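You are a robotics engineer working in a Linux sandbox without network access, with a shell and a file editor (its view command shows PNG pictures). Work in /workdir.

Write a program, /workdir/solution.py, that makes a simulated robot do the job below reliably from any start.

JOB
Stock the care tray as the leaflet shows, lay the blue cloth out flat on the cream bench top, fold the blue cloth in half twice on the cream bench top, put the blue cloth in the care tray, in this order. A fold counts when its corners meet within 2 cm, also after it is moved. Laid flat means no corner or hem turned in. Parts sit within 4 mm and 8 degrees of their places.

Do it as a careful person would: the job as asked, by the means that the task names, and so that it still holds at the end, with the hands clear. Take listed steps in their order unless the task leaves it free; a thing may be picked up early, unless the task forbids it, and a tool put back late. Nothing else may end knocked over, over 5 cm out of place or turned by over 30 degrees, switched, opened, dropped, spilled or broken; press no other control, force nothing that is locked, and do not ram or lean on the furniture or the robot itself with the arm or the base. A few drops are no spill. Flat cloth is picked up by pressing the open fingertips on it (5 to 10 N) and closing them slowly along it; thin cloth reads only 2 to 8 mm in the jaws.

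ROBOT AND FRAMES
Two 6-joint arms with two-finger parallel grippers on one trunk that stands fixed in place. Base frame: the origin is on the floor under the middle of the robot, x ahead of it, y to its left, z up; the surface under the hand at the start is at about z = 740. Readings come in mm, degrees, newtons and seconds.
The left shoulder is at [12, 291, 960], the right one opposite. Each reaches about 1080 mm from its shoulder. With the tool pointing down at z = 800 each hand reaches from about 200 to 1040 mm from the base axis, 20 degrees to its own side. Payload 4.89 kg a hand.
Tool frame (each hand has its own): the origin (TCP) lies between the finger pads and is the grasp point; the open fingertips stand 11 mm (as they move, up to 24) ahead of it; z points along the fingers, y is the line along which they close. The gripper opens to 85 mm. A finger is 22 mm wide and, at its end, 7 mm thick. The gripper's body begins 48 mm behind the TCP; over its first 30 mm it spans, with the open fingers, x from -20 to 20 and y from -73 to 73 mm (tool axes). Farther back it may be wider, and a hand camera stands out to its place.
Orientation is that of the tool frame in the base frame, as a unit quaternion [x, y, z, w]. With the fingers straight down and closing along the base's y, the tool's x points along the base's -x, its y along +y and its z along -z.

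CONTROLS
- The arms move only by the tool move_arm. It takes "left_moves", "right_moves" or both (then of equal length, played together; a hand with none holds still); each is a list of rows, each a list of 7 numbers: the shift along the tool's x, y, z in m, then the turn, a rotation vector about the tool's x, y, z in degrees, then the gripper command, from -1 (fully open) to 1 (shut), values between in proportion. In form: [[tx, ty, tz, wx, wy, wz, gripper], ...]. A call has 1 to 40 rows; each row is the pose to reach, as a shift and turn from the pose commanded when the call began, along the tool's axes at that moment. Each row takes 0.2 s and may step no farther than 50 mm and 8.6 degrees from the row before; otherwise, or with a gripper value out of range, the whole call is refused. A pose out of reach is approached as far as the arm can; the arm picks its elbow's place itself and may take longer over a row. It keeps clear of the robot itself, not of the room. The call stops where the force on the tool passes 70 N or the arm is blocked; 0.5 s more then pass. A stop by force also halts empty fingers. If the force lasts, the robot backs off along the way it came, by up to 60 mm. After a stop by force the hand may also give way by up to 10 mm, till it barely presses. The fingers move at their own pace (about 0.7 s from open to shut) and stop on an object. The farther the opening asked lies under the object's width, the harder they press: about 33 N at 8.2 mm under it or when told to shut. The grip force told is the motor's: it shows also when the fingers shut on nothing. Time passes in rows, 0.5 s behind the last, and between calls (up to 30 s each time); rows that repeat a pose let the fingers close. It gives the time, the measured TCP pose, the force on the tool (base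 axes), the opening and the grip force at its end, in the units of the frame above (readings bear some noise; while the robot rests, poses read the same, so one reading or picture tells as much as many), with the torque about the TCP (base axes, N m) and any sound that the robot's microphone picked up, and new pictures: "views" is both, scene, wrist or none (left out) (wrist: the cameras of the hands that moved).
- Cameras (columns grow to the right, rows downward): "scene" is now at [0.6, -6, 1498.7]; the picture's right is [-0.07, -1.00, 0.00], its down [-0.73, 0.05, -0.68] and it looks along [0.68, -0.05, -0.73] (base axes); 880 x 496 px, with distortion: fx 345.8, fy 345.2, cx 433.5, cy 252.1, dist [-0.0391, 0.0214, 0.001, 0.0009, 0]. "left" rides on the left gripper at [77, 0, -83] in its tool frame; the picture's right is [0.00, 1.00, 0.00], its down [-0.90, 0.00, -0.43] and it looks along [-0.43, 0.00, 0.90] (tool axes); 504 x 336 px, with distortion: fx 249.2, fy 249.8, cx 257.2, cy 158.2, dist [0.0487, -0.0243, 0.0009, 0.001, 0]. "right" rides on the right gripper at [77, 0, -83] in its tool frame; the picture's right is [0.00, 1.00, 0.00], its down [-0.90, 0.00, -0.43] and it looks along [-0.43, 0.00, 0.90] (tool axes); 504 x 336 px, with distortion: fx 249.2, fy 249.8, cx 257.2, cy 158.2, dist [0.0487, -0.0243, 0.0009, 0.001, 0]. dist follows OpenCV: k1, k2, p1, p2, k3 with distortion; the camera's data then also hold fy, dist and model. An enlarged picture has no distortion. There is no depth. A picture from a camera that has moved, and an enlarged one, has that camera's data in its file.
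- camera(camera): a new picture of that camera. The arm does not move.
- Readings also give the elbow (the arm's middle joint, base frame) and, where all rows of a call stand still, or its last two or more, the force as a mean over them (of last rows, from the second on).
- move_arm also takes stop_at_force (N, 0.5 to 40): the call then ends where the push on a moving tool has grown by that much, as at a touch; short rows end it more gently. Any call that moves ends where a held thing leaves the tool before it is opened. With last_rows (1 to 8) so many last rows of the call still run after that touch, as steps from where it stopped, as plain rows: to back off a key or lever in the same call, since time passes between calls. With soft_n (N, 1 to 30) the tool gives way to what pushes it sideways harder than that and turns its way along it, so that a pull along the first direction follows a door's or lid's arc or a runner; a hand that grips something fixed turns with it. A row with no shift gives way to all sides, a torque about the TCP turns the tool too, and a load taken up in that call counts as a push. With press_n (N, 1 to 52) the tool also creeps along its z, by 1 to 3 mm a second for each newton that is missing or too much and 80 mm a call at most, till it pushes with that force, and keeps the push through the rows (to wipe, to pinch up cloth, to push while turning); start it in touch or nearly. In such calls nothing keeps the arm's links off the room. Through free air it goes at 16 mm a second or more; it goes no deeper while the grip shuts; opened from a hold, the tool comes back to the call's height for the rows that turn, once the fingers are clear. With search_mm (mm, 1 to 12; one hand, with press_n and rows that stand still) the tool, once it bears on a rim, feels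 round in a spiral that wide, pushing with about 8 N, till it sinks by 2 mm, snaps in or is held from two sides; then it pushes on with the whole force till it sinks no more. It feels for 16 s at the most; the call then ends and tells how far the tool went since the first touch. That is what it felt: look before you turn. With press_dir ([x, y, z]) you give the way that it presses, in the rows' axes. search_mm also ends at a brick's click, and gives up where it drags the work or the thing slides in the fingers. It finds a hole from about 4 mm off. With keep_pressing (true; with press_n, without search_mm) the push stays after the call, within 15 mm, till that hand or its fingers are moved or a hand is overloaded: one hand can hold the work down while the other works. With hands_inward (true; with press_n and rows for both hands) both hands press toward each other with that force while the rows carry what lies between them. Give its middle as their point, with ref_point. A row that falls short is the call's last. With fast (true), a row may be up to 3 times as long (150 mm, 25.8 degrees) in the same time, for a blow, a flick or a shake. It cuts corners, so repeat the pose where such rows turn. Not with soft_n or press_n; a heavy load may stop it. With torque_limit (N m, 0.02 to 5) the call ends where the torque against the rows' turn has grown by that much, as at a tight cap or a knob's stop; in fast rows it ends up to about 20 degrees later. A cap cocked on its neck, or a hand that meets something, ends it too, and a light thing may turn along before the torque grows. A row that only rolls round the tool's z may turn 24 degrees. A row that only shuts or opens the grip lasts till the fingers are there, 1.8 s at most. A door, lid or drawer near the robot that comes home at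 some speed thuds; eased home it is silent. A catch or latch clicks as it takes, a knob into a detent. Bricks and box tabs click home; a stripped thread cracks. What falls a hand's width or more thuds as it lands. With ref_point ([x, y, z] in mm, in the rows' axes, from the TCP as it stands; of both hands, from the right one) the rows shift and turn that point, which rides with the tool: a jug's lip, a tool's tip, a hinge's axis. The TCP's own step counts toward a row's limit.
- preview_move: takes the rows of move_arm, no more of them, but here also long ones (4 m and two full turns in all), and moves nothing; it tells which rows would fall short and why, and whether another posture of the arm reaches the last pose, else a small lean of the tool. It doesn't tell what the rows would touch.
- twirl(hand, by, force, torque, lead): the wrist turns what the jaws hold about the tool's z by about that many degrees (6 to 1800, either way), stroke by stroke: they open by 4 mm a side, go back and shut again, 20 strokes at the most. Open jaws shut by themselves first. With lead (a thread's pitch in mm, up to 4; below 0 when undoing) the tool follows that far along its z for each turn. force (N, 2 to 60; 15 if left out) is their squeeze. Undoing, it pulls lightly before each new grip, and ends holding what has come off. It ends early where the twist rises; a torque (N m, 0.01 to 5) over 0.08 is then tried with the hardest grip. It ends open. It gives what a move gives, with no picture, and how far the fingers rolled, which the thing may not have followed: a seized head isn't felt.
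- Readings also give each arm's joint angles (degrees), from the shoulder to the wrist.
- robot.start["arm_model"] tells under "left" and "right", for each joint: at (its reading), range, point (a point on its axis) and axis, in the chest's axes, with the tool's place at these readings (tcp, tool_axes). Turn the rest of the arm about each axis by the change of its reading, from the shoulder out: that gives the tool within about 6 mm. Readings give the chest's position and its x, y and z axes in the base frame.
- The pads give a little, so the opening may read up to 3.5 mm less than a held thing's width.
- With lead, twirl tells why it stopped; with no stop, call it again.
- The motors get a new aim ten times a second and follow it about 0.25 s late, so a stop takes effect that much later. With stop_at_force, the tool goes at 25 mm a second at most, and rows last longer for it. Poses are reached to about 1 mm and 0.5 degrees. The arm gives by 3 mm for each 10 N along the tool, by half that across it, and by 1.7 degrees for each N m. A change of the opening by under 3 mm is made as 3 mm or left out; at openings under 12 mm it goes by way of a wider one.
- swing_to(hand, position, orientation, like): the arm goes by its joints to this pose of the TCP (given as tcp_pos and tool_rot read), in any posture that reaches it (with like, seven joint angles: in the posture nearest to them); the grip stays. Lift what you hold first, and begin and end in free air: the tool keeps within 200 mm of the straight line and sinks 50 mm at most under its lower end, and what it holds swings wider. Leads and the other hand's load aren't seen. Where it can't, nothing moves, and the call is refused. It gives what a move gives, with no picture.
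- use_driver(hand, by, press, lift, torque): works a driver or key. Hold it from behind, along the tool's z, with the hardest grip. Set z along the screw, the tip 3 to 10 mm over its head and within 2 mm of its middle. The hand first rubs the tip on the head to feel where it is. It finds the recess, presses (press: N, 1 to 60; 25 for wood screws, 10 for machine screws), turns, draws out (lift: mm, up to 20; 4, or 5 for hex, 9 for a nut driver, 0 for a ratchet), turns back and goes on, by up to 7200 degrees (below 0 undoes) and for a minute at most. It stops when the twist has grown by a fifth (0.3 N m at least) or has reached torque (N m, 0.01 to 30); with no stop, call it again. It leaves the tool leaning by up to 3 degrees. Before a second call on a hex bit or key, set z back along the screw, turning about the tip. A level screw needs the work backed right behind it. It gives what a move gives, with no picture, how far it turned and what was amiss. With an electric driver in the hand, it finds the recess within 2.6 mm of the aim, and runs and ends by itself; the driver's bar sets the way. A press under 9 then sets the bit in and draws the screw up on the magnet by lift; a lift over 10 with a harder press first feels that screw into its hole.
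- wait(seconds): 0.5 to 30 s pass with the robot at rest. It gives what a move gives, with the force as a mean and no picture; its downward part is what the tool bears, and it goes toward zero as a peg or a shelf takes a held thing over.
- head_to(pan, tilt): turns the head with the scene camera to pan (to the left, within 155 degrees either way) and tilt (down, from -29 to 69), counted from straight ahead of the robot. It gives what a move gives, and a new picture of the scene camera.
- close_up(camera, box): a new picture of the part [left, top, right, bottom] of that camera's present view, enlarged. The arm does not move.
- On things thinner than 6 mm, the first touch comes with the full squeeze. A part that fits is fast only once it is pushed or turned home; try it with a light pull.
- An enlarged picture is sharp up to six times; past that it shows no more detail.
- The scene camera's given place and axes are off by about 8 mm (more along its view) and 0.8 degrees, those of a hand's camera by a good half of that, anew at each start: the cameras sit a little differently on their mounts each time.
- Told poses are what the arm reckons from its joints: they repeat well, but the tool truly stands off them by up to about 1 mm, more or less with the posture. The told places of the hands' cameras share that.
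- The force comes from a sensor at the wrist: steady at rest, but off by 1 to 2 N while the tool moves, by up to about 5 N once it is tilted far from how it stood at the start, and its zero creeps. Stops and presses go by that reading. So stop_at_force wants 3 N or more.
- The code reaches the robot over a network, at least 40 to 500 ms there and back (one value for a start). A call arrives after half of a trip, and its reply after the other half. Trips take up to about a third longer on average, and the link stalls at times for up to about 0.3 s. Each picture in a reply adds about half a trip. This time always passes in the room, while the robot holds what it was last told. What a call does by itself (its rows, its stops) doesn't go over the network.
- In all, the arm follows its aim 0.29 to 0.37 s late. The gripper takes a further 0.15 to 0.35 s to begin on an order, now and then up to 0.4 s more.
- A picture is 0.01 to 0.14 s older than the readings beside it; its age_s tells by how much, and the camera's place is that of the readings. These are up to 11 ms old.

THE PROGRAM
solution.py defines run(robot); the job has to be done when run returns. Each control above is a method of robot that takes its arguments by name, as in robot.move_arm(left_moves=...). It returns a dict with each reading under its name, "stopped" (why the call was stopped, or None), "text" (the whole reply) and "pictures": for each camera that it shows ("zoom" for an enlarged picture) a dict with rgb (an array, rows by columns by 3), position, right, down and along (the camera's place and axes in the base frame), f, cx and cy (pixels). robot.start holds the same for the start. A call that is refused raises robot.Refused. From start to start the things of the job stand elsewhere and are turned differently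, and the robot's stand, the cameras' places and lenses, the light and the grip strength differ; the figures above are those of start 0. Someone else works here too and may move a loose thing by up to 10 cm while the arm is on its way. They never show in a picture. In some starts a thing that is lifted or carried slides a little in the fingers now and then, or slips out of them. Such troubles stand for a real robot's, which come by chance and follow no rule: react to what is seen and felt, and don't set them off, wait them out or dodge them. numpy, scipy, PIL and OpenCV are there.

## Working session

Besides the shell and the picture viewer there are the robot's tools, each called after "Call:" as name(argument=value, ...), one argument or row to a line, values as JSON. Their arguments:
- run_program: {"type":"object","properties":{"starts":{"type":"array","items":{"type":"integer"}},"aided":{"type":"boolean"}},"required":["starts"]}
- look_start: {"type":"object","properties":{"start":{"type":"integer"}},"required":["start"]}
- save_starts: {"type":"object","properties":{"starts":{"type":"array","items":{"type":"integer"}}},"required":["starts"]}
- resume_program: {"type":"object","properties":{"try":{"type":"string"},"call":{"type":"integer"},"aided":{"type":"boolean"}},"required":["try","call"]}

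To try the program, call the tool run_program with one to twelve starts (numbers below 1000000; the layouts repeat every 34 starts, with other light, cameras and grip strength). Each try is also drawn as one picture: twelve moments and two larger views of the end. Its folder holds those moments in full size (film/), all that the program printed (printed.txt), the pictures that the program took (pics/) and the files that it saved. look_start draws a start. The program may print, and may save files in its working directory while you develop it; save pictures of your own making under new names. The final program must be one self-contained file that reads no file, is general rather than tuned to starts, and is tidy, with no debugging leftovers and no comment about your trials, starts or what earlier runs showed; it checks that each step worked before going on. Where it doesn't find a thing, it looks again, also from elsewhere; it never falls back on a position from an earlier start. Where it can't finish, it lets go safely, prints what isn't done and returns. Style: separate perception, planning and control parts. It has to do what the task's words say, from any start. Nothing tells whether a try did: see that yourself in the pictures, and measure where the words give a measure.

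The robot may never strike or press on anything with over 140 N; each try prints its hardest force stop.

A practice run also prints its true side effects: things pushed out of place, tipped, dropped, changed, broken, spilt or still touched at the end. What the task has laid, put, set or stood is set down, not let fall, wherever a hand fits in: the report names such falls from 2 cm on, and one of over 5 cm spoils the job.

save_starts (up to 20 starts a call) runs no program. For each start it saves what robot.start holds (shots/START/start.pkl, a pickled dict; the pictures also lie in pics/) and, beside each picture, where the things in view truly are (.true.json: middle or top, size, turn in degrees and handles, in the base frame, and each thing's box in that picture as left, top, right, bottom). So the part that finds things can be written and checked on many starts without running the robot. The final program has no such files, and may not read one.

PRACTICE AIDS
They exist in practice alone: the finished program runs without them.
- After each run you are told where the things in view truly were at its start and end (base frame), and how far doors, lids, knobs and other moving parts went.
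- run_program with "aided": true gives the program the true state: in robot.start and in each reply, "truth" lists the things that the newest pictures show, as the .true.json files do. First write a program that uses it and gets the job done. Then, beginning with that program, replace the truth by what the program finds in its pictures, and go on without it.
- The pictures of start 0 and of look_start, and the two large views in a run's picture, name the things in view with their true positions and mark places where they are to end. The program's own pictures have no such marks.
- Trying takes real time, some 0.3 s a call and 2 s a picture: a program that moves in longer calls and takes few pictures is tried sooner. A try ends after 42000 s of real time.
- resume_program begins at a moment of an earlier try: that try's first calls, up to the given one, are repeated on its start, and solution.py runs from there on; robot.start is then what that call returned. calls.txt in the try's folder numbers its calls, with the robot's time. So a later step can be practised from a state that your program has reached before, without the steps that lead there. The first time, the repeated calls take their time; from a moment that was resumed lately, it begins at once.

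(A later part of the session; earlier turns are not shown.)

```bash
cd /workdir && cat src/j_fold_plans.py
```

```text
# The cloth is folded from the bench's front edge, where a hem that overhangs can be clasped by its two faces.
OVERHANG, EDGE_GAP, CLASP_INSET, PARTING = 27.0, 3.0, 16.0, 26.0

# How a hand clasps a hem: by how much its fingers point aside, on which side its camera is,
# and by how much its fingers point down.
Clasp = namedtuple("Clasp", "skew camera tilt")
# A frame that the fingertips pass, with its u toward the cloth; and how much of its first tilt and of its last one
# the hand has there, counted from upright.
Pass = namedtuple("Pass", "frame first last")
# The poses of the open hand on its way under the hem, of the shut hand with the cloth, and of the hand that has
# let go; or all these by hand.
Clasping = namedtuple("Clasping", "cost coming going leaving")


def clasp_pose(frame, clasp, opening=0.0):
    """The fingertips on the frame's v, with their lowest edge at its height."""
    along, side = heading(frame.yaw + clasp.skew), clasp.camera * heading(frame.yaw + clasp.skew + 90)
    turn, aside = rotation(frame.axes[1] * clasp.tilt), math.sin(math.radians(clasp.skew))
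    tip = frame.point(0, 10 * aside, (opening / 2 + 7) * abs(turn[2, 2]))
    return Pose(tip - turn @ (fingertip_lead(opening) * along + 11 * abs(aside) * frame.axes[0]),
                turn @ np.column_stack([side, cross(along, side), along]))


def scooping(frame, clasp):
    """The open hand comes down before the hem, reaches under it however it droops, and raises it on the lower finger."""
    shut, upward = clasp_pose(frame, clasp), rotation(frame.axes[1] * clasp.tilt) @ UP
    raised = shut.p + shut.R[:, 2] * (fingertip_lead(0) - fingertip_lead(FULL_OPENING)) + upward * FULL_OPENING / 2
    shifts = ((-OVERHANG - 6, 0, 20), (-OVERHANG - 3, 0, -40), (-1, 0, -49), (-6, 0, -22), (0, 0, 0))
    return ([clasp_pose(Placed(frame.point(70, 0, 150), frame.yaw), clasp._replace(tilt=85))]
            + [Pose(raised + shift @ frame.axes, shut.R) for shift in shifts])


def clasp_ways(arm, world, passes, last_tilts, leaving):
    """The ways for one hand to clasp the hem at the first pass and take it through the others."""
    ways = []
    for skew, camera in itertools.product(range(-50, 51, 10), (1, -1)):
        for tilt in (38, 30, 45, 22, 52):
            clasp = Clasp(skew, camera, tilt)
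            coming, shut = scooping(passes[0].frame, clasp), clasp_pose(passes[0].frame, clasp)
            if all(arm.slack(pose) > 3 for pose in coming + [shut]) and min(arm.own_gap(coming[2]), arm.own_gap(shut)) > 0:
                break
        else:
            continue
        for rank, last in enumerate(last_tilts):
            going = [clasp_pose(each.frame, clasp._replace(tilt=90 + each.first * (tilt - 90) + each.last * (last - 90)))
                     for each in passes]
            gone = [clasp_pose(frame, clasp._replace(tilt=last), PARTING) for frame in leaving]
            if (all(arm.slack(pose) > 8 for pose in gone + going[1:])
                    and all(world.clearance(arm.spheres(pose, PARTING)) > 4 for pose in gone + going[:0:-1])):
                ways.append(Clasping(0.05 * (tilt - 34) ** 2 + 0.02 * skew ** 2 + 5 * rank, coming, going, gone))
                break
    return ways


def plan_clasping(arms, world, passes, last_tilts, leaving):
    """The best way for both hands to clasp a hem and take it through their passes, or None.

    leaving: the points that the opened fingertips go through, in the frames of their last passes."""
    ways = []
    for hand in HANDS:
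        end = passes[hand][-1].frame
        ways.append(clasp_ways(arms[hand], world, passes[hand], last_tilts, [Placed(end.point(*point), end.yaw) for point in leaving]))
    for pair in sorted(itertools.product(*ways), key=lambda pair: pair[0].cost + pair[1].cost):
        costs, coming, going, gone = (dict(zip(HANDS, each)) for each in zip(*pair))
        spheres = [arms[hand].spheres(coming[hand][-1], FULL_OPENING) for hand in HANDS]
        if (gap_between(*spheres) > 12 and min(map(world.clearance, spheres)) > 3
                and clear_way(arms, world, {hand: coming[hand] + going[hand] + gone[hand] for hand in HANDS})):
            return Clasping(sum(costs.values()), coming, going, gone)
    return None


def clasp_places(bench, corners):
    """By hand: the frame of its clasp, and the near and the far corner of its side.

    corners: anticlockwise from the near left one."""
    return {hand: (Placed(bench.point(-EDGE_GAP, bench.local(near)[1] - side * CLASP_INSET, 2), bench.yaw), near, far)
            for hand, side, near, far in (("left", 1, corners[0], corners[3]), ("right", -1, corners[1], corners[2]))}


def plan_fold(arms, world, corners):
    """The best way to lay the near corners on the far ones, or None."""
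    passes, yaw = {}, bearing(corners[3] - corners[2]) - 90
    for hand, (start, near, far) in clasp_places(world.bench, corners).items():
        depth, inset, _ = -start.local(near)
        way, turn = Placed(far, yaw).point(-depth, inset, 9) - start.centre, wrap(yaw - start.yaw)
        passes[hand] = [Pass(Placed(start.centre + share * way + UP * height * norm(way), start.yaw + share * turn), first, last)
                        for share, height, first, last in ((0, 0, 1, 0), (0.12, 0.18, 0.6, 0), (0.3, 0.35, 0.2, 0), (0.5, 0.42, 0, 0.5),
                                                           (0.75, 0.26, 0, 1), (0.94, 0.06, 0, 1), (1, 0, 0, 1))]
    return plan_clasping(arms, world, passes, (105, 90, 78), ((PARTING / 2, 0, -1), (46, 0, -1), (46, 0, 40)))


def plan_stowing(arms, world, corners):
    """The best way to lift the folded cloth by its near side and lay it into the compartment, or None."""
    places, tray = clasp_places(world.bench, corners), world.tray
    start = Placed(np.mean([frame.centre for frame, _, _ in places.values()], 0), world.bench.yaw)
    turns = sorted((wrap(tray.yaw + quarter - start.yaw) for quarter in (0, 90, 180, 270)), key=abs)[:3]
    for turn, aside in itertools.product(turns, (0, 9, -9, 18, -18)):
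        end = Placed(Placed(tray.compartment(), start.yaw + turn).point(-56, aside), start.yaw + turn)
        first, last = start.point(95, 0, -2), end.point(112, 0, -Tray.FLOOR)
        crossed = world.distance(np.linspace(first, last, 12) + UP * 120).min() < 70
        over = [(Placed(first + share * (last - first) + UP * (275 if crossed else 200), start.yaw + share * turn), 0, 0)
                for share in np.linspace(0, 1, 2 + int(abs(turn) // 15))]
        frames = ([(Placed(start.point(u, 0, height), start.yaw), share, 0) for u, height, share in ((0, 0, 1), (25, 50, 0.6), (75, 115, 0.1))]
                  + over + [(Placed(end.point(u, 0, height), end.yaw), 0, share)
                            for u, height, share in ((112, 138, 0), (92, 116, 0.2), (52, 88, 0.7), (18, 48, 1), (0, 12, 1))])
        passes = {hand: [Pass(Placed(frame.point(*start.local(places[hand][0].centre)), frame.yaw), *tilts) for frame, *tilts in frames]
                  for hand in HANDS}
        plan = plan_clasping(arms, world, passes, (65, 78, 90), ((-2, 0, -2), (-22, 0, 28), (-22, 0, 70)))
        if plan:
            return plan._replace(cost=plan.cost + abs(aside) + 0.3 * abs(turn))
    return None


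def lane_corners(bench, across, width, length):
    return np.array([bench.point(u - OVERHANG, across + side * width / 2) for u, side in ((0, 1), (0, -1), (length, -1), (length, 1))])


def plan_lanes(arms, world, near, width, length, planner):
    """Places along the front edge where a cloth of this size can overhang for the planner's move, the best first."""
    bench, lanes = world.bench, []
    present, tray = bench.local(near)[1], bench.local(world.tray.centre)[1]
    for across in tray + np.sign(present - tray) * np.arange(0, 700, 12):
        corners = lane_corners(bench, across, width, length)
        margin = things_margin(world, np.linspace(corners, np.roll(corners, 1, 0), 8)).min()
        if len(lanes) == 4 or margin > 150 or bench.inset(corners[2:]).min() < 5:
            break
        plan = margin > 14 and planner(arms, world, corners)
        if plan:
            lanes.append((plan.cost + 0.6 * max(40 - margin, 0), across))
    return [across for _, across in sorted(lanes)]


def pin_ways(arm, world, points, turns):
    """Costs and poses for shut fingertips that go through the points while they turn with the cloth."""
    ways, far = [], int(np.argmax([apart(point, arm.base) for point in points]))
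    for aside, pitch in itertools.product((0, 45, -45, 90, -90), (0, 10, 20, 30)):
        yaw = bearing(points[far] - arm.base) + aside - turns[far]
        poses = [air_pose(arm, point, tool_axes(yaw + turn, pitch), 12) for point, turn in zip(points, turns)]
        if all(poses):
            ways.append((max(strain(arm, pose) for pose in poses) + abs(lean_of(poses[-1]) - lean_of(poses[0])), poses))
    return ways


def plan_pinning(arms, world, tracks, turns):
    """The cost and the stations for two fingertips that follow one of the pairs of tracks, each given with its cost."""
    options = []
    for cost, pair in tracks:
        for order in (pair, pair[::-1]):
            ways = [pin_ways(arms[hand], world, points, turns) for hand, points in zip(HANDS, order)]
            options += [(cost + left[0] + right[0], {"left": left[1], "right": right[1]}) for left, right in itertools.product(*ways)]
    return next((option for option in sorted(options, key=lambda option: option[0]) if clear_way(arms, world, option[1])), None)


def pin_places(corners):
    axes = Placed(corners[0], bearing(corners[0] - corners[1]) - 90).axes
    return corners + ((39, -20, 0), (39, 20, 0), (-21, 21, 0), (-21, -21, 0)) @ axes


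def plan_shift(arms, world, corners, across):
    """A pinning that slides and turns the cloth till its first side lies along the front edge, or None."""
    hem = Placed((corners[0] + corners[1]) / 2, bearing(corners[0] - corners[1]) - 90)
    first, turn = Placed(corners.mean(0), hem.yaw), wrap(world.bench.yaw - hem.yaw)
    way = Placed(world.bench.point(12, across), world.bench.yaw).point(*hem.local(first.centre)) - first.centre
    shares, shape = np.linspace(0, 1, 2 + int(abs(turn) // 10)), first.local(corners)
    away = unit(at(first.centre - world.tray.centre))
    for detour in (0, 25, 50, 80):
        frames = [Placed(first.centre + share * way + away * detour * math.sin(math.pi * share), first.yaw + share * turn)
                  for share in shares]
        for frame in frames[1:-1]:
            frame.centre += world.bench.axes[0] * max(0, 6 - world.bench.local(frame.centre + shape @ frame.axes)[:, 0].min())
        if all(things_margin(world, frame.centre + shape @ frame.axes).min() > 12 for frame in frames[1:-1]):
            break
    tracks = [[frame.point(*pin) for frame in frames] for pin in first.local(pin_places(corners))]
    return plan_pinning(arms, world, ((2 * abs(turn), tracks[:2]), (20 + 10 * (turn < 0), tracks[1::2]),
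                                      (20 + 10 * (turn > 0), tracks[::2])), shares * turn)


def plan_pull(arms, world, corners):
    """A pinning that pulls the first side straight out over the front edge, or None."""
    pulls = world.bench.local(corners[:2])[:, 0] + OVERHANG + 2.5
    tracks = [[pin, pin - pull * world.bench.axes[0]] for pin, pull in zip(pin_places(corners), pulls)]
    return plan_pinning(arms, world, [(0, tracks)], (0, 0))
```

```bash
cd /workdir && cat src/q_cloth.py src/z_debug.py
```

```text
class ClothHandling:
    """Looks at the cloth, pinches it and lays it down."""

    def __init__(self, control, survey):
        self.control, self.survey, self.world, self.arms = control, survey, control.world, control.arms
        self.near = None

    def find(self):
        """Finds the cloth anywhere on the bench, from the head."""
        control, world = self.control, self.world
        control.rest()
        for aside in (0, 350, -350):
            view = control.turn_head(world.bench.point(250, aside))
            points = spot_cloth(view, self.survey.reference(view), world.bench)
            if points is not None:
                return at(points.mean(0), BENCH_Z)
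        raise Trouble("the blue cloth was not found")

    def look(self, distance=480, height=2.0):
        """The cloth's whole outline, from a hand's camera."""
        control, views = self.control, []
        for attempt in range(5):
            if self.near is None:
                self.near, views = self.find(), []
            hand = self.survey.overlook(self.near, distance + 20 * attempt, sights=(-18, -28, -5))
            if hand:
                box = [self.near + (x, y, 0) for x in (-0.45 * distance, 0.45 * distance) for y in (-0.45 * distance, 0.45 * distance)]
                whole = control.look(hand)
                views = [control.enlarge(whole, box), whole] + views
                outline = see_cloth(views, [self.survey.reference(view) for view in views], self.near, self.world.bench,
                                    BENCH_Z + height)
                if outline.whole:
                    self.near = at(outline.centre, BENCH_Z)
                    show(outline, views)
                    self.survey.watch_tray(whole)
                    self.world.bench = refine_bench(whole, self.world.bench, self.survey.reference(whole), self.near)
                    return outline
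            self.near = at(outline.centre, BENCH_Z) if hand and outline.area > 4000 else None
        raise Trouble("the blue cloth could not be seen whole")

    def hover(self, poses, opening, height=50):
        """Brings the hands over their poses; a hand without one goes to rest."""
        control = self.control
        control.rest([hand for hand in HANDS if hand not in poses])
        goals = {hand: Pose(pose.p + UP * height, pose.R) for hand, pose in poses.items()}
        for aside in (0, 90, 180):
            for hand in sorted(goals, key=lambda hand: norm(control.pose(hand).p - goals[hand].p)):
                back = unit(at(self.arms[hand].base - goals[hand].p)) + UP * 0.3
                control.travel(hand, Pose(goals[hand].p + aside * back, goals[hand].R), opening)
            stations = {hand: [control.pose(hand), goals[hand]] for hand in goals}
            if (max(norm(first.p - last.p) for first, last in stations.values()) < 1.1 * aside + 5
                    and clear_way(self.arms, self.world, stations)):
                return not (aside and control.move({hand: [goal] for hand, goal in goals.items()}))
        return False

    def unmoved(self, outline):
        """Whether the hands' cameras see the flat cloth where it was."""
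        views = [self.control.look(hand) for hand in HANDS]
        return outline.agrees(views, [self.survey.reference(view) for view in views])

    def pinch(self, poses, opening, force=6, thickness=2.0):
        """Presses the open fingertips on the cloth and closes them. True if all hands have some of it."""
        control = self.control
        control.move({hand: [Pose(pose.p + UP * thickness, pose.R)] for hand, pose in poses.items()}, 18)
        control.play({hand: [control.pose(hand)] * 4 for hand in poses}, dict.fromkeys(poses, [opening] * 3 + [0.0]),
                     press_n=force)
        first = [(control.opening(hand), control.state[hand + "_grip_force"]) for hand in poses]
        control.play({hand: [Pose(control.pose(hand).p + UP * 4, control.pose(hand).R)] * 3 for hand in poses})
        note("pinched", first, [(hand, control.opening(hand), control.state[hand + "_grip_force"], lean_of(poses[hand])) for hand in poses])
        return self.holding(poses)

    def holding(self, hands):
        return all(self.control.asked[hand] < 1 < self.control.opening(hand) + 0.1 for hand in hands)

    def release(self, hands, opening=36.0, force=None):
        """Opens the fingers and lifts them; pressing while they open smooths out what they have gathered."""
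        control = self.control
        if force:
            control.play({hand: [control.pose(hand)] * 3 for hand in hands}, dict.fromkeys(hands, (0.0, 0.0, opening)),
                         press_n=force)
        else:
            control.grip(hands, opening)
        control.lift(hands, 60, 20)

    def follow(self, stations, pace=30.0):
        """Carries the cloth through the stations. False if a hand has lost it or was stopped."""
        stopped = self.control.move(stations, pace)
        if stopped or not self.holding(stations): note("LOST", [self.control.opening(hand) for hand in stations])
        return not stopped and self.holding(stations)


class Spreading(ClothHandling):
    """Lays the cloth out flat."""

    def __init__(self, control, survey):
        super().__init__(control, survey)
        self.site = self.lines = self.planned_for = None
        self.marks, self.missed, self.random = [], [], np.random.default_rng(0)

    def choose_site(self):
        if self.planned_for is not self.world.tray:
            self.site, self.planned_for = plan_site(self.arms, self.world), self.world.tray
            if self.site is None:
                raise Trouble("there is no room to spread the cloth")
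            self.lines = trail_lines(self.arms, self.world, self.site)
            note("site", self.site.centre, self.site.yaw)

    def lay_flat(self):
        """Returns the outline of the flat cloth."""
        self.world.heap, areas = None, []
        for _ in range(ROUNDS):
            outline = self.smooth(self.look())
            if outline.is_open() and outline.is_flat(2.5):
                note("FLAT")
                return outline
            self.choose_site()
            areas = areas + [outline.area] if len(self.marks) == 2 else []
            stuck = len(areas) >= 3 and areas[-1] < min(1.05 * max(areas[:-2]), 0.75 * CLOTH_SIDE ** 2)
            choices = choose_tips(outline, self.marks, self.missed, stuck, self.random)
            if not any(self.spread(outline, choice) if len(choice) == 2 else self.trail(*choice[0]) for choice in choices):
                raise Trouble("the cloth is out of reach")
        raise Trouble("the cloth is not laid out flat")

    def smooth(self, outline):
        """Draws the corners of an open cloth outward till it is flat. Returns its outline."""
        done = []
        while len(done) < 4 and outline.is_open() and not outline.is_flat():
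            corners = outline.corners()
            held = np.mean([mark.point for mark in self.marks], 0) if self.marks and not done else None
            plans = ((side, plan_smoothing(self.arms, self.world, corners, side, pull))
                     for side in smoothing_order(corners, held, done) for pull in (14, 7, 2))
            side, stations = next((plan for plan in plans if plan[1]), (0, None))
            if not stations:
                break
            done.append(bearing(corners[(side + 1) % 4] - corners[side]))
            note("SMOOTH", done[-1] - 90)
            if self.hover({hand: poses[0] for hand, poses in stations.items()}, 0.0) and self.unmoved(outline):
                self.slide(stations)
            outline = self.look()
        return outline

    def slide(self, stations):
        """Presses the fingertips lightly on the cloth and slides them from their first station to their second."""
        control = self.control
        control.move({hand: [Pose(poses[0].p + UP * 3, poses[0].R)] for hand, poses in stations.items()}, 18)
        shifts = {hand: last.p - first.p for hand, (first, last) in stations.items()}
        shares = np.r_[0, 0, np.linspace(0, 1, 2 + int(max(map(norm, shifts.values())) / 5)), 1]
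        control.play({hand: [Pose(control.pose(hand).p + share * shift, control.pose(hand).R) for share in shares]
                      for hand, shift in shifts.items()}, press_n=3)
        control.lift(stations, 50, 25)

    def take(self, stations, opening):
        """Pinches the cloth at the first stations. If that fails, notes where, and lets go."""
        control = self.control
        firsts = {hand: poses[0] for hand, poses in stations.items()}
        if self.hover(firsts, opening) and self.pinch(firsts, opening):
            self.missed, self.marks = [], []
            return True
        self.missed += [poses[0].p for hand, poses in stations.items() if not self.holding([hand])]
        shut = [hand for hand in stations if control.asked[hand] < 1]
        if shut:
            self.release(shut, opening)
        return False

    def trail(self, tip, belief):
        """Takes the cloth by a tip and trails it out on the bench. False if there is no way to."""
        stations = plan_trail(self.arms, self.world, self.lines, bite(tip, 20))
        note("TRAIL", tip.point, tip.angle, belief, stations and list(stations))
        if stations and self.take(stations, TRAIL.opening):
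            self.trail_along(stations, belief)
        return bool(stations)

    def trail_along(self, stations, belief):
        (hand, poses), = stations.items()
        laid = self.follow({hand: poses[1:-3]}) and self.follow({hand: poses[-3:]}, 25)
        if not laid and self.holding([hand]):
            self.lower(hand)
        self.release([hand])
        self.marks = [Mark(at(poses[-1].p, BENCH_Z), belief)] if laid else []
        self.near = at(poses[-1].p + poses[-3].p, 2 * BENCH_Z) / 2 if laid else None

    def lower(self, hand):
        now = self.control.pose(hand)
        self.control.move({hand: [Pose(at(now.p, min(now.p[2], BENCH_Z + 50)), now.R)]}, 25, stop_at_force=15)

    def recover(self):
        """After a carry has gone wrong: one hand lets go, and the other trails out what it still holds."""
        control = self.control
        keeper = max(HANDS, key=lambda hand: self.holding([hand]))
        control.grip([OTHER[keeper]], PINCH_OPENING)
        control.lift([OTHER[keeper]], 60)
        control.rest([OTHER[keeper]])
        stations = self.holding([keeper]) and plan_trail_on(self.arms, self.world, self.lines, keeper, control.pose(keeper))
        note("RECOVER", keeper, bool(stations))
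        if stations:
            self.trail_along(stations, 0.5)
        else:
            if self.holding([keeper]):
                self.lower(keeper)
            self.release([keeper])
            self.near, self.marks = None, []

    def spread(self, outline, choice):
        """Takes the cloth by two tips, draws it taut and lays it on the site. False if there is no way to."""
        tips, beliefs = zip(*choice)
        stations = plan_spread(self.arms, self.world, self.site, outline, tips)
        note("SPREAD", [(tip.point[:2], tip.angle, belief) for tip, belief in choice], apart(tips[0].point, tips[1].point), bool(stations))
        if stations and self.take(stations, SPREAD.opening):
            down = (self.follow({hand: poses[1:-3] for hand, poses in stations.items()})
                    and self.stretch({hand: poses[-4:] for hand, poses in stations.items()}))
            if down and self.follow({hand: poses[1:] for hand, poses in down.items()}, 25):
                self.release(HANDS, 48.0, 5)
                self.near = self.site.centre
                for hand, poses in stations.items():
                    belief = min(choice, key=lambda each: apart(each[0].point, poses[0].p))[1]
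                    self.marks.append(Mark(at(down[hand][-1].p, BENCH_Z), belief))
            else:
                self.recover()
        return bool(stations)

    def stretch(self, stations):
        """Parts the hands till the cloth pulls on them. Returns the stations for that span, or None if it is lost."""
        control = self.control
        slack = control.force("right") - control.force("left")
        for _ in range(15):
            wider = self.widened(stations, 6)
            if not wider:
                break
            control.move({hand: poses[:1] * 2 for hand, poses in wider.items()})
            tension = (control.force("right") - control.force("left") - slack) @ self.site.axes[1] / 2
            if not self.holding(HANDS):
                return None
            if tension < 1.5:
                stations = wider
            if tension > 0.6:
                break
        note("   tension", _, apart(stations["left"][-1].p, stations["right"][-1].p), tension if wider else None, control.opening("left"), control.opening("right"))
        hang()
        return stations

    def widened(self, stations, extra):
        """The stations with the hands farther apart, by moving the hand that has more room. None if neither has."""
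        options = []
        for hand, side in (("left", 1), ("right", -1)):
            poses = [Pose(pose.p + side * extra * self.site.axes[1], pose.R) for pose in stations[hand]]
            room = min(min(self.arms[hand].slack(pose) for pose in poses), free_margin(self.world, at(poses[-1].p, BENCH_Z)) - 20)
            options.append((room, dict(stations, **{hand: poses})))
        room, wider = max(options, key=lambda option: option[0])
        return wider if room > 2 else None


class Folding(Spreading):
    """Folds the flat cloth twice and lays it in the tray."""

    def shift(self, outline, stations):
        """Pins all layers of the cloth under the fingertips and slides it. False if it was left as it lay."""
        control = self.control
        if not (self.hover({hand: poses[0] for hand, poses in stations.items()}, 0.0) and self.unmoved(outline)):
            return False
        control.move({hand: [Pose(poses[0].p + UP * 6, poses[0].R)] for hand, poses in stations.items()}, 18)
        legs = {hand: list(zip(poses, poses[1:])) for hand, poses in stations.items()}
        longest = max(apart(first.p, last.p) for first, last in itertools.chain(*legs.values()))
        count, paths = min(34 // len(legs["left"]), 2 + int(longest / 7)), {}
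        for hand, poses in stations.items():
            path = [poses[0]] * 4 + [pose for leg in legs[hand] for pose in self.arms[hand].between(*leg, count)] + [poses[-1]] * 2
            paths[hand] = [Pose(pose.p + UP * 6, pose.R) for pose in path]
        control.play(paths, press_n=PIN_FORCE)
        note("SHIFT", [(lean_of(p[0]), lean_of(p[-1]), control.pose(h).p - p[-1].p) for h, p in stations.items()])
        control.lift(HANDS, 50, 25)
        return True

    def bring_to_edge(self, outline, sides, planner, distance):
        """Slides the cloth till a side that faces one of the bearings overhangs.

        Returns its outline, its corners as if none of them drooped, and by how much it was turned."""
        arms, world, lanes, turned = self.arms, self.world, None, 0.0
        for _ in range(5):
            choices = [corners_from(outline, side) for side in sides]
            insets = world.bench.local(choices[0][:2])[:, 0]
            if lanes and abs(insets - 12).max() < 20:
                pulled = choices[0] - np.outer(insets[[0, 1, 1, 0]] + OVERHANG, world.bench.axes[0])
                pull = planner(arms, world, pulled) and plan_pull(arms, world, choices[0])
                if pull and self.shift(outline, pull[1]):
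                    outline = self.look(distance)
                    return outline, np.vstack([pulled[:2], corners_from(outline, sides[0])[2:]]), turned
                lanes = lanes[1:] + lanes[:1]
            lanes = lanes or plan_lanes(arms, world, outline.centre, *side_lengths(choices[0])[:2], planner)
            shifts = [(plan_shift(arms, world, corners, lanes[0]), side) for corners, side in zip(choices, sides)] if lanes else []
            if not any(shift for shift, _ in shifts):
                raise Trouble("the cloth cannot be slid to the bench's edge")
            (_, stations), side = min((each for each in shifts if each[0]), key=lambda each: each[0][0])
            if self.shift(outline, stations):
                sides, turned = [world.bench.yaw + 180], turned + wrap(world.bench.yaw + 180 - side)
                self.near = world.bench.point(apart(*choices[0][1:3]) / 2, lanes[0])
            outline = self.look(distance)
            report("shifted", world.bench, outline)
        raise Trouble("the cloth does not stay at the bench's edge")

    def clasp(self, outline, plan):
        """Takes the overhanging hem between the fingers. True if both hands have it."""
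        control = self.control
        note("CLASP", plan.cost, self.world.bench.local(corners_from(outline, self.world.bench.yaw + 180))[:, :2].round(), "true", bl())
        if not (self.hover({hand: poses[0] for hand, poses in plan.coming.items()}, FULL_OPENING, 0) and self.unmoved(outline)):
            return False
        if (control.move({hand: poses[1:2] for hand, poses in plan.coming.items()}, 30)
                or control.move({hand: poses[2:] for hand, poses in plan.coming.items()}, 12)):
            raise Trouble("the hands do not get to the bench's edge")
        control.play({hand: self.arms[hand].between(plan.coming[hand][-1], poses[0], 5) + poses[:1] * 2
                      for hand, poses in plan.going.items()}, dict.fromkeys(HANDS, (50, 34, 18, 0, 0, 0, 0)))
        note("clasped", [(control.opening(h), control.force(h)) for h in HANDS], bl(True))
        return self.holding(HANDS)

    def let_go(self, plan):
        control = self.control
        control.play({hand: poses[:1] * 2 for hand, poses in plan.leaving.items()}, dict.fromkeys(HANDS, PARTING))
        control.move({hand: poses[1:] for hand, poses in plan.leaving.items()}, 10)

    def fold(self, outline, sides, distance):
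        """Folds the cloth in half, from a side that faces one of the bearings."""
        control = self.control
        outline, corners, turned = self.bring_to_edge(outline, sides, plan_fold, distance)
        plan = plan_fold(self.arms, self.world, corners)
        if not (self.clasp(outline, plan) and self.follow({hand: poses[1:-2] for hand, poses in plan.going.items()}, 22)):
            raise Trouble("lost")
        for hand, corner, side in (("left", corners[3], 1), ("right", corners[2], -1)):
            view = control.look(hand)
            drift = corner_drift(view, self.survey.reference(view), corner, self.world.bench.yaw + 45 * side)
            note("PIC", _N[0], "drift", drift, bl())
            for poses in (plan.going, plan.leaving):
                poses[hand] = [Pose(pose.p + drift, pose.R) for pose in poses[hand]]
        self.follow({hand: poses[-2:] for hand, poses in plan.going.items()}, 14)
        note("down", bl(True))
        self.let_go(plan)
        self.near = np.average(corners, 0, (1, 1, 3, 3))
        outline = self.look(0.8 * distance)
        report("fold", self.world.bench, outline); note("at", bl())
        return outline, turned

    def stow(self, outline, side):
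        outline, corners, _ = self.bring_to_edge(outline, [side], plan_stowing, 300)
        plan = plan_stowing(self.arms, self.world, corners)
        if not (self.clasp(outline, plan) and self.follow({hand: poses[1:-4] for hand, poses in plan.going.items()}, 22)):
            raise Trouble("lost")
        hung()
        self.follow({hand: poses[-4:] for hand, poses in plan.going.items()}, 14)
        hung()
        self.let_go(plan)
        self.near = at(self.world.tray.compartment(), BENCH_Z)
        outline = self.look(330, 10)
        report("stow", self.world.bench, outline)


import traceback, pickle, time
_LOG = open("log.txt", "w")
_C = []
def _fmt(a):
    if isinstance(a, (float, np.floating)): return "%.2f" % a if abs(a) < 10 else "%.1f" % a
    if isinstance(a, np.ndarray): return np.array2string(a, precision=1, suppress_small=True, separator=",", max_line_width=300).replace(" ", "").replace("\n", "")
    if isinstance(a, (tuple, list)): return "(" + " ".join(_fmt(x) for x in a) + ")"
    return str(a)
def note(*a):
    print("%5.0f" % (_C[0].state["clock"] if _C else 0), "#%d" % _N[0], *map(_fmt, a), file=_LOG, flush=True)
_N = [0]
_call = Control.call
def _logged(self, control, **k):
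    if not _C: _C.append(self)
    r = _call(self, control, **k); _N[0] += 1
    if r.get("stopped"): note("   STOP", r["stopped"][:150])
    if "sound" in r.get("text", "") or "thud" in r.get("text", ""): note("   SOUND", [l for l in r["text"].split("\n") if "sound" in l or "thud" in l])
    return r
Control.call = _logged
_play = Control.play
def _played(self, paths, openings=None, **o):
    r = _play(self, paths, openings, **o)
    if r == "fell short": note("   SHORT", {h: _fmt(self.pose(h).p - p[-1].p) for h, p in paths.items()}, [l for l in self.state["text"].split("\n") if not l.startswith(("left_", "right_", "chest", "head", "clock"))])
    return r
Control.play = _played
_travel = Control.travel
def _travelled(self, hand, goal, *a, **k):
    r = _travel(self, hand, goal, *a, **k)
    if r == "no clear way": note("   NOWAY", hand, self.pose(hand).p, goal.p)
    return r
Control.travel = _travelled
def truth(name):
    for t in _C[0].state.get("truth") or []:
        if t["name"] == name and "centre" in t: return t
ROUNDS = 10
_S = [0]
def cloth_truth():
    t = truth("blue cloth")
    if not t: return None
    return t
def show(outline, views):
    _S[0] += 1
    plan = Plan.around(outline.centre, 240, BENCH_Z + 2, 1.0)
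    im = np.full(plan.points.shape, np.nan)
    for v in views: im = np.where(np.isnan(im), v.colours(plan.points), im)
    im = np.ascontiguousarray((np.nan_to_num(im) * 1.3).clip(0, 255)[::-1, ::-1, ::-1].astype(np.uint8))
    px = lambda p: (int(479 - plan.cell(p)[1]), int(479 - plan.cell(p)[0]))
    for t in outline.tips:
        cv2.line(im, px(t.point), px(t.point + heading(t.inward) * 16), (0, 255, 255), 1)
        cv2.putText(im, "%d/%d" % (t.angle, t.squareness * 10), px(t.point - heading(t.inward) * 12), 0, 0.5, (0, 0, 0), 1)
    t = cloth_truth(); txt = "%d #%d" % (_S[0], _N[0])
    if t:
        for i, c in enumerate(t["own_corners"]): cv2.circle(im, px(c), 4, (0, 0, 255), 2 if c[2] < 747 else 1)
        txt += " " + str(t.get("lies_open", ""))
        note("TRUE", t.get("lies_open"), np.array(t["own_corners"]))
    if outline.area > 0.78 * 290 ** 2:
        C = outline.corners()
        note("FACT", outline.area / 290 ** 2, t and t["lies_open"], "sides", np.array(side_lengths(C)).round(), "skew", apart(*C[::2]) - apart(*C[1::2]), "blunt", np.array([outline.bluntness(c) for c in C]).round())
    cv2.putText(im, txt, (4, 26), 0, 0.9, (0, 0, 200), 2)
    cv2.imwrite("cl_%02d.png" % _S[0], im)
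    pickle.dump((outline, t), open("cl_%02d.pkl" % _S[0], "wb")) if False else np.save("cl_%02d.npy" % _S[0], outline.points)
def hang(): pass
def own():
    t = truth("blue cloth"); return np.array(t["own_corners"], float) if t else None
def drawn(before, firsts):
    if before is None: return
    _C[0].look("left"); now = own()
    if now is None: return
    f = Placed((firsts["left"].p + firsts["right"].p) / 2, bearing(firsts["left"].p - firsts["right"].p) - 90)
    note("drawn", f.local(before)[:, :2].round(), "du", (f.local(now) - f.local(before))[:, 0].round())
def hung():
    c = _C[0]
    if c.state.get("truth") is None: return
    m = (c.pose("left").p + c.pose("right").p) / 2; c.look_closely("scene", m - UP * 70, 170)
    if own() is not None: note("PIC", _N[0], "hang", Placed(m, bearing(c.pose("left").p - m) - 90).local(own()).round())
def report(tag, frame, outline):
    C = own(); Q, miss = outline.quadrangle(); K = outline.corners(); k = int(np.argmax([(Q[i] + Q[(i + 1) % 4]) @ frame.axes[0] for i in range(4)]))
    sil = ("sil", np.roll(side_lengths(Q), -k).round(), np.roll(side_lengths(K), -k).round(), miss.max(), outline.area / 290 ** 2)
    if C is None: return note("GAP", tag, *sil)
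    L = frame.local(C); D = np.linalg.norm(C[:, None] - C[None], axis=2)
    pairs = sorted((D[i, j], i, j) for i in range(4) for j in range(i))
    if pairs[2][0] > 100:
        out = []
        for d, i, j in sorted(pairs[:2], key=lambda p: -L[p[1], 1]):
            lo, hi = sorted((i, j), key=lambda k: C[k, 2]); out.append((round(d), (L[hi] - L[lo]).round()))
        note("GAP", tag, out, *sil)
    else:
        o = np.argsort(C[:, 2], kind="stable"); note("GAP", tag, round(D.max()), o, (L[o] - L[o[0]])[1:].round(), *sil)
    pickle.dump((tag, frame.centre, frame.yaw, outline.points, C), open("gap_%02d.pkl" % _S[0], "wb"))
def save_cal(robot, control, survey):
    w, st = control.world, robot.start
    pickle.dump((control.mounts, survey.references, [(t.centre, t.yaw) for t in (w.bench, w.tray, w.leaflet)],
                 {"arm_model": st["arm_model"], "chest position": st["chest position"], "pictures": {"scene": {"position": st["pictures"]["scene"]["position"]}}}, True), open("cal.pkl", "wb"))
PIN_FORCE = 14
def bl(fresh=False):
    if _C[0].state.get("truth") is None: return None
    if fresh: _C[0].look("left")
    o = own(); return None if o is None else _C[0].world.bench.local(o).round()
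```

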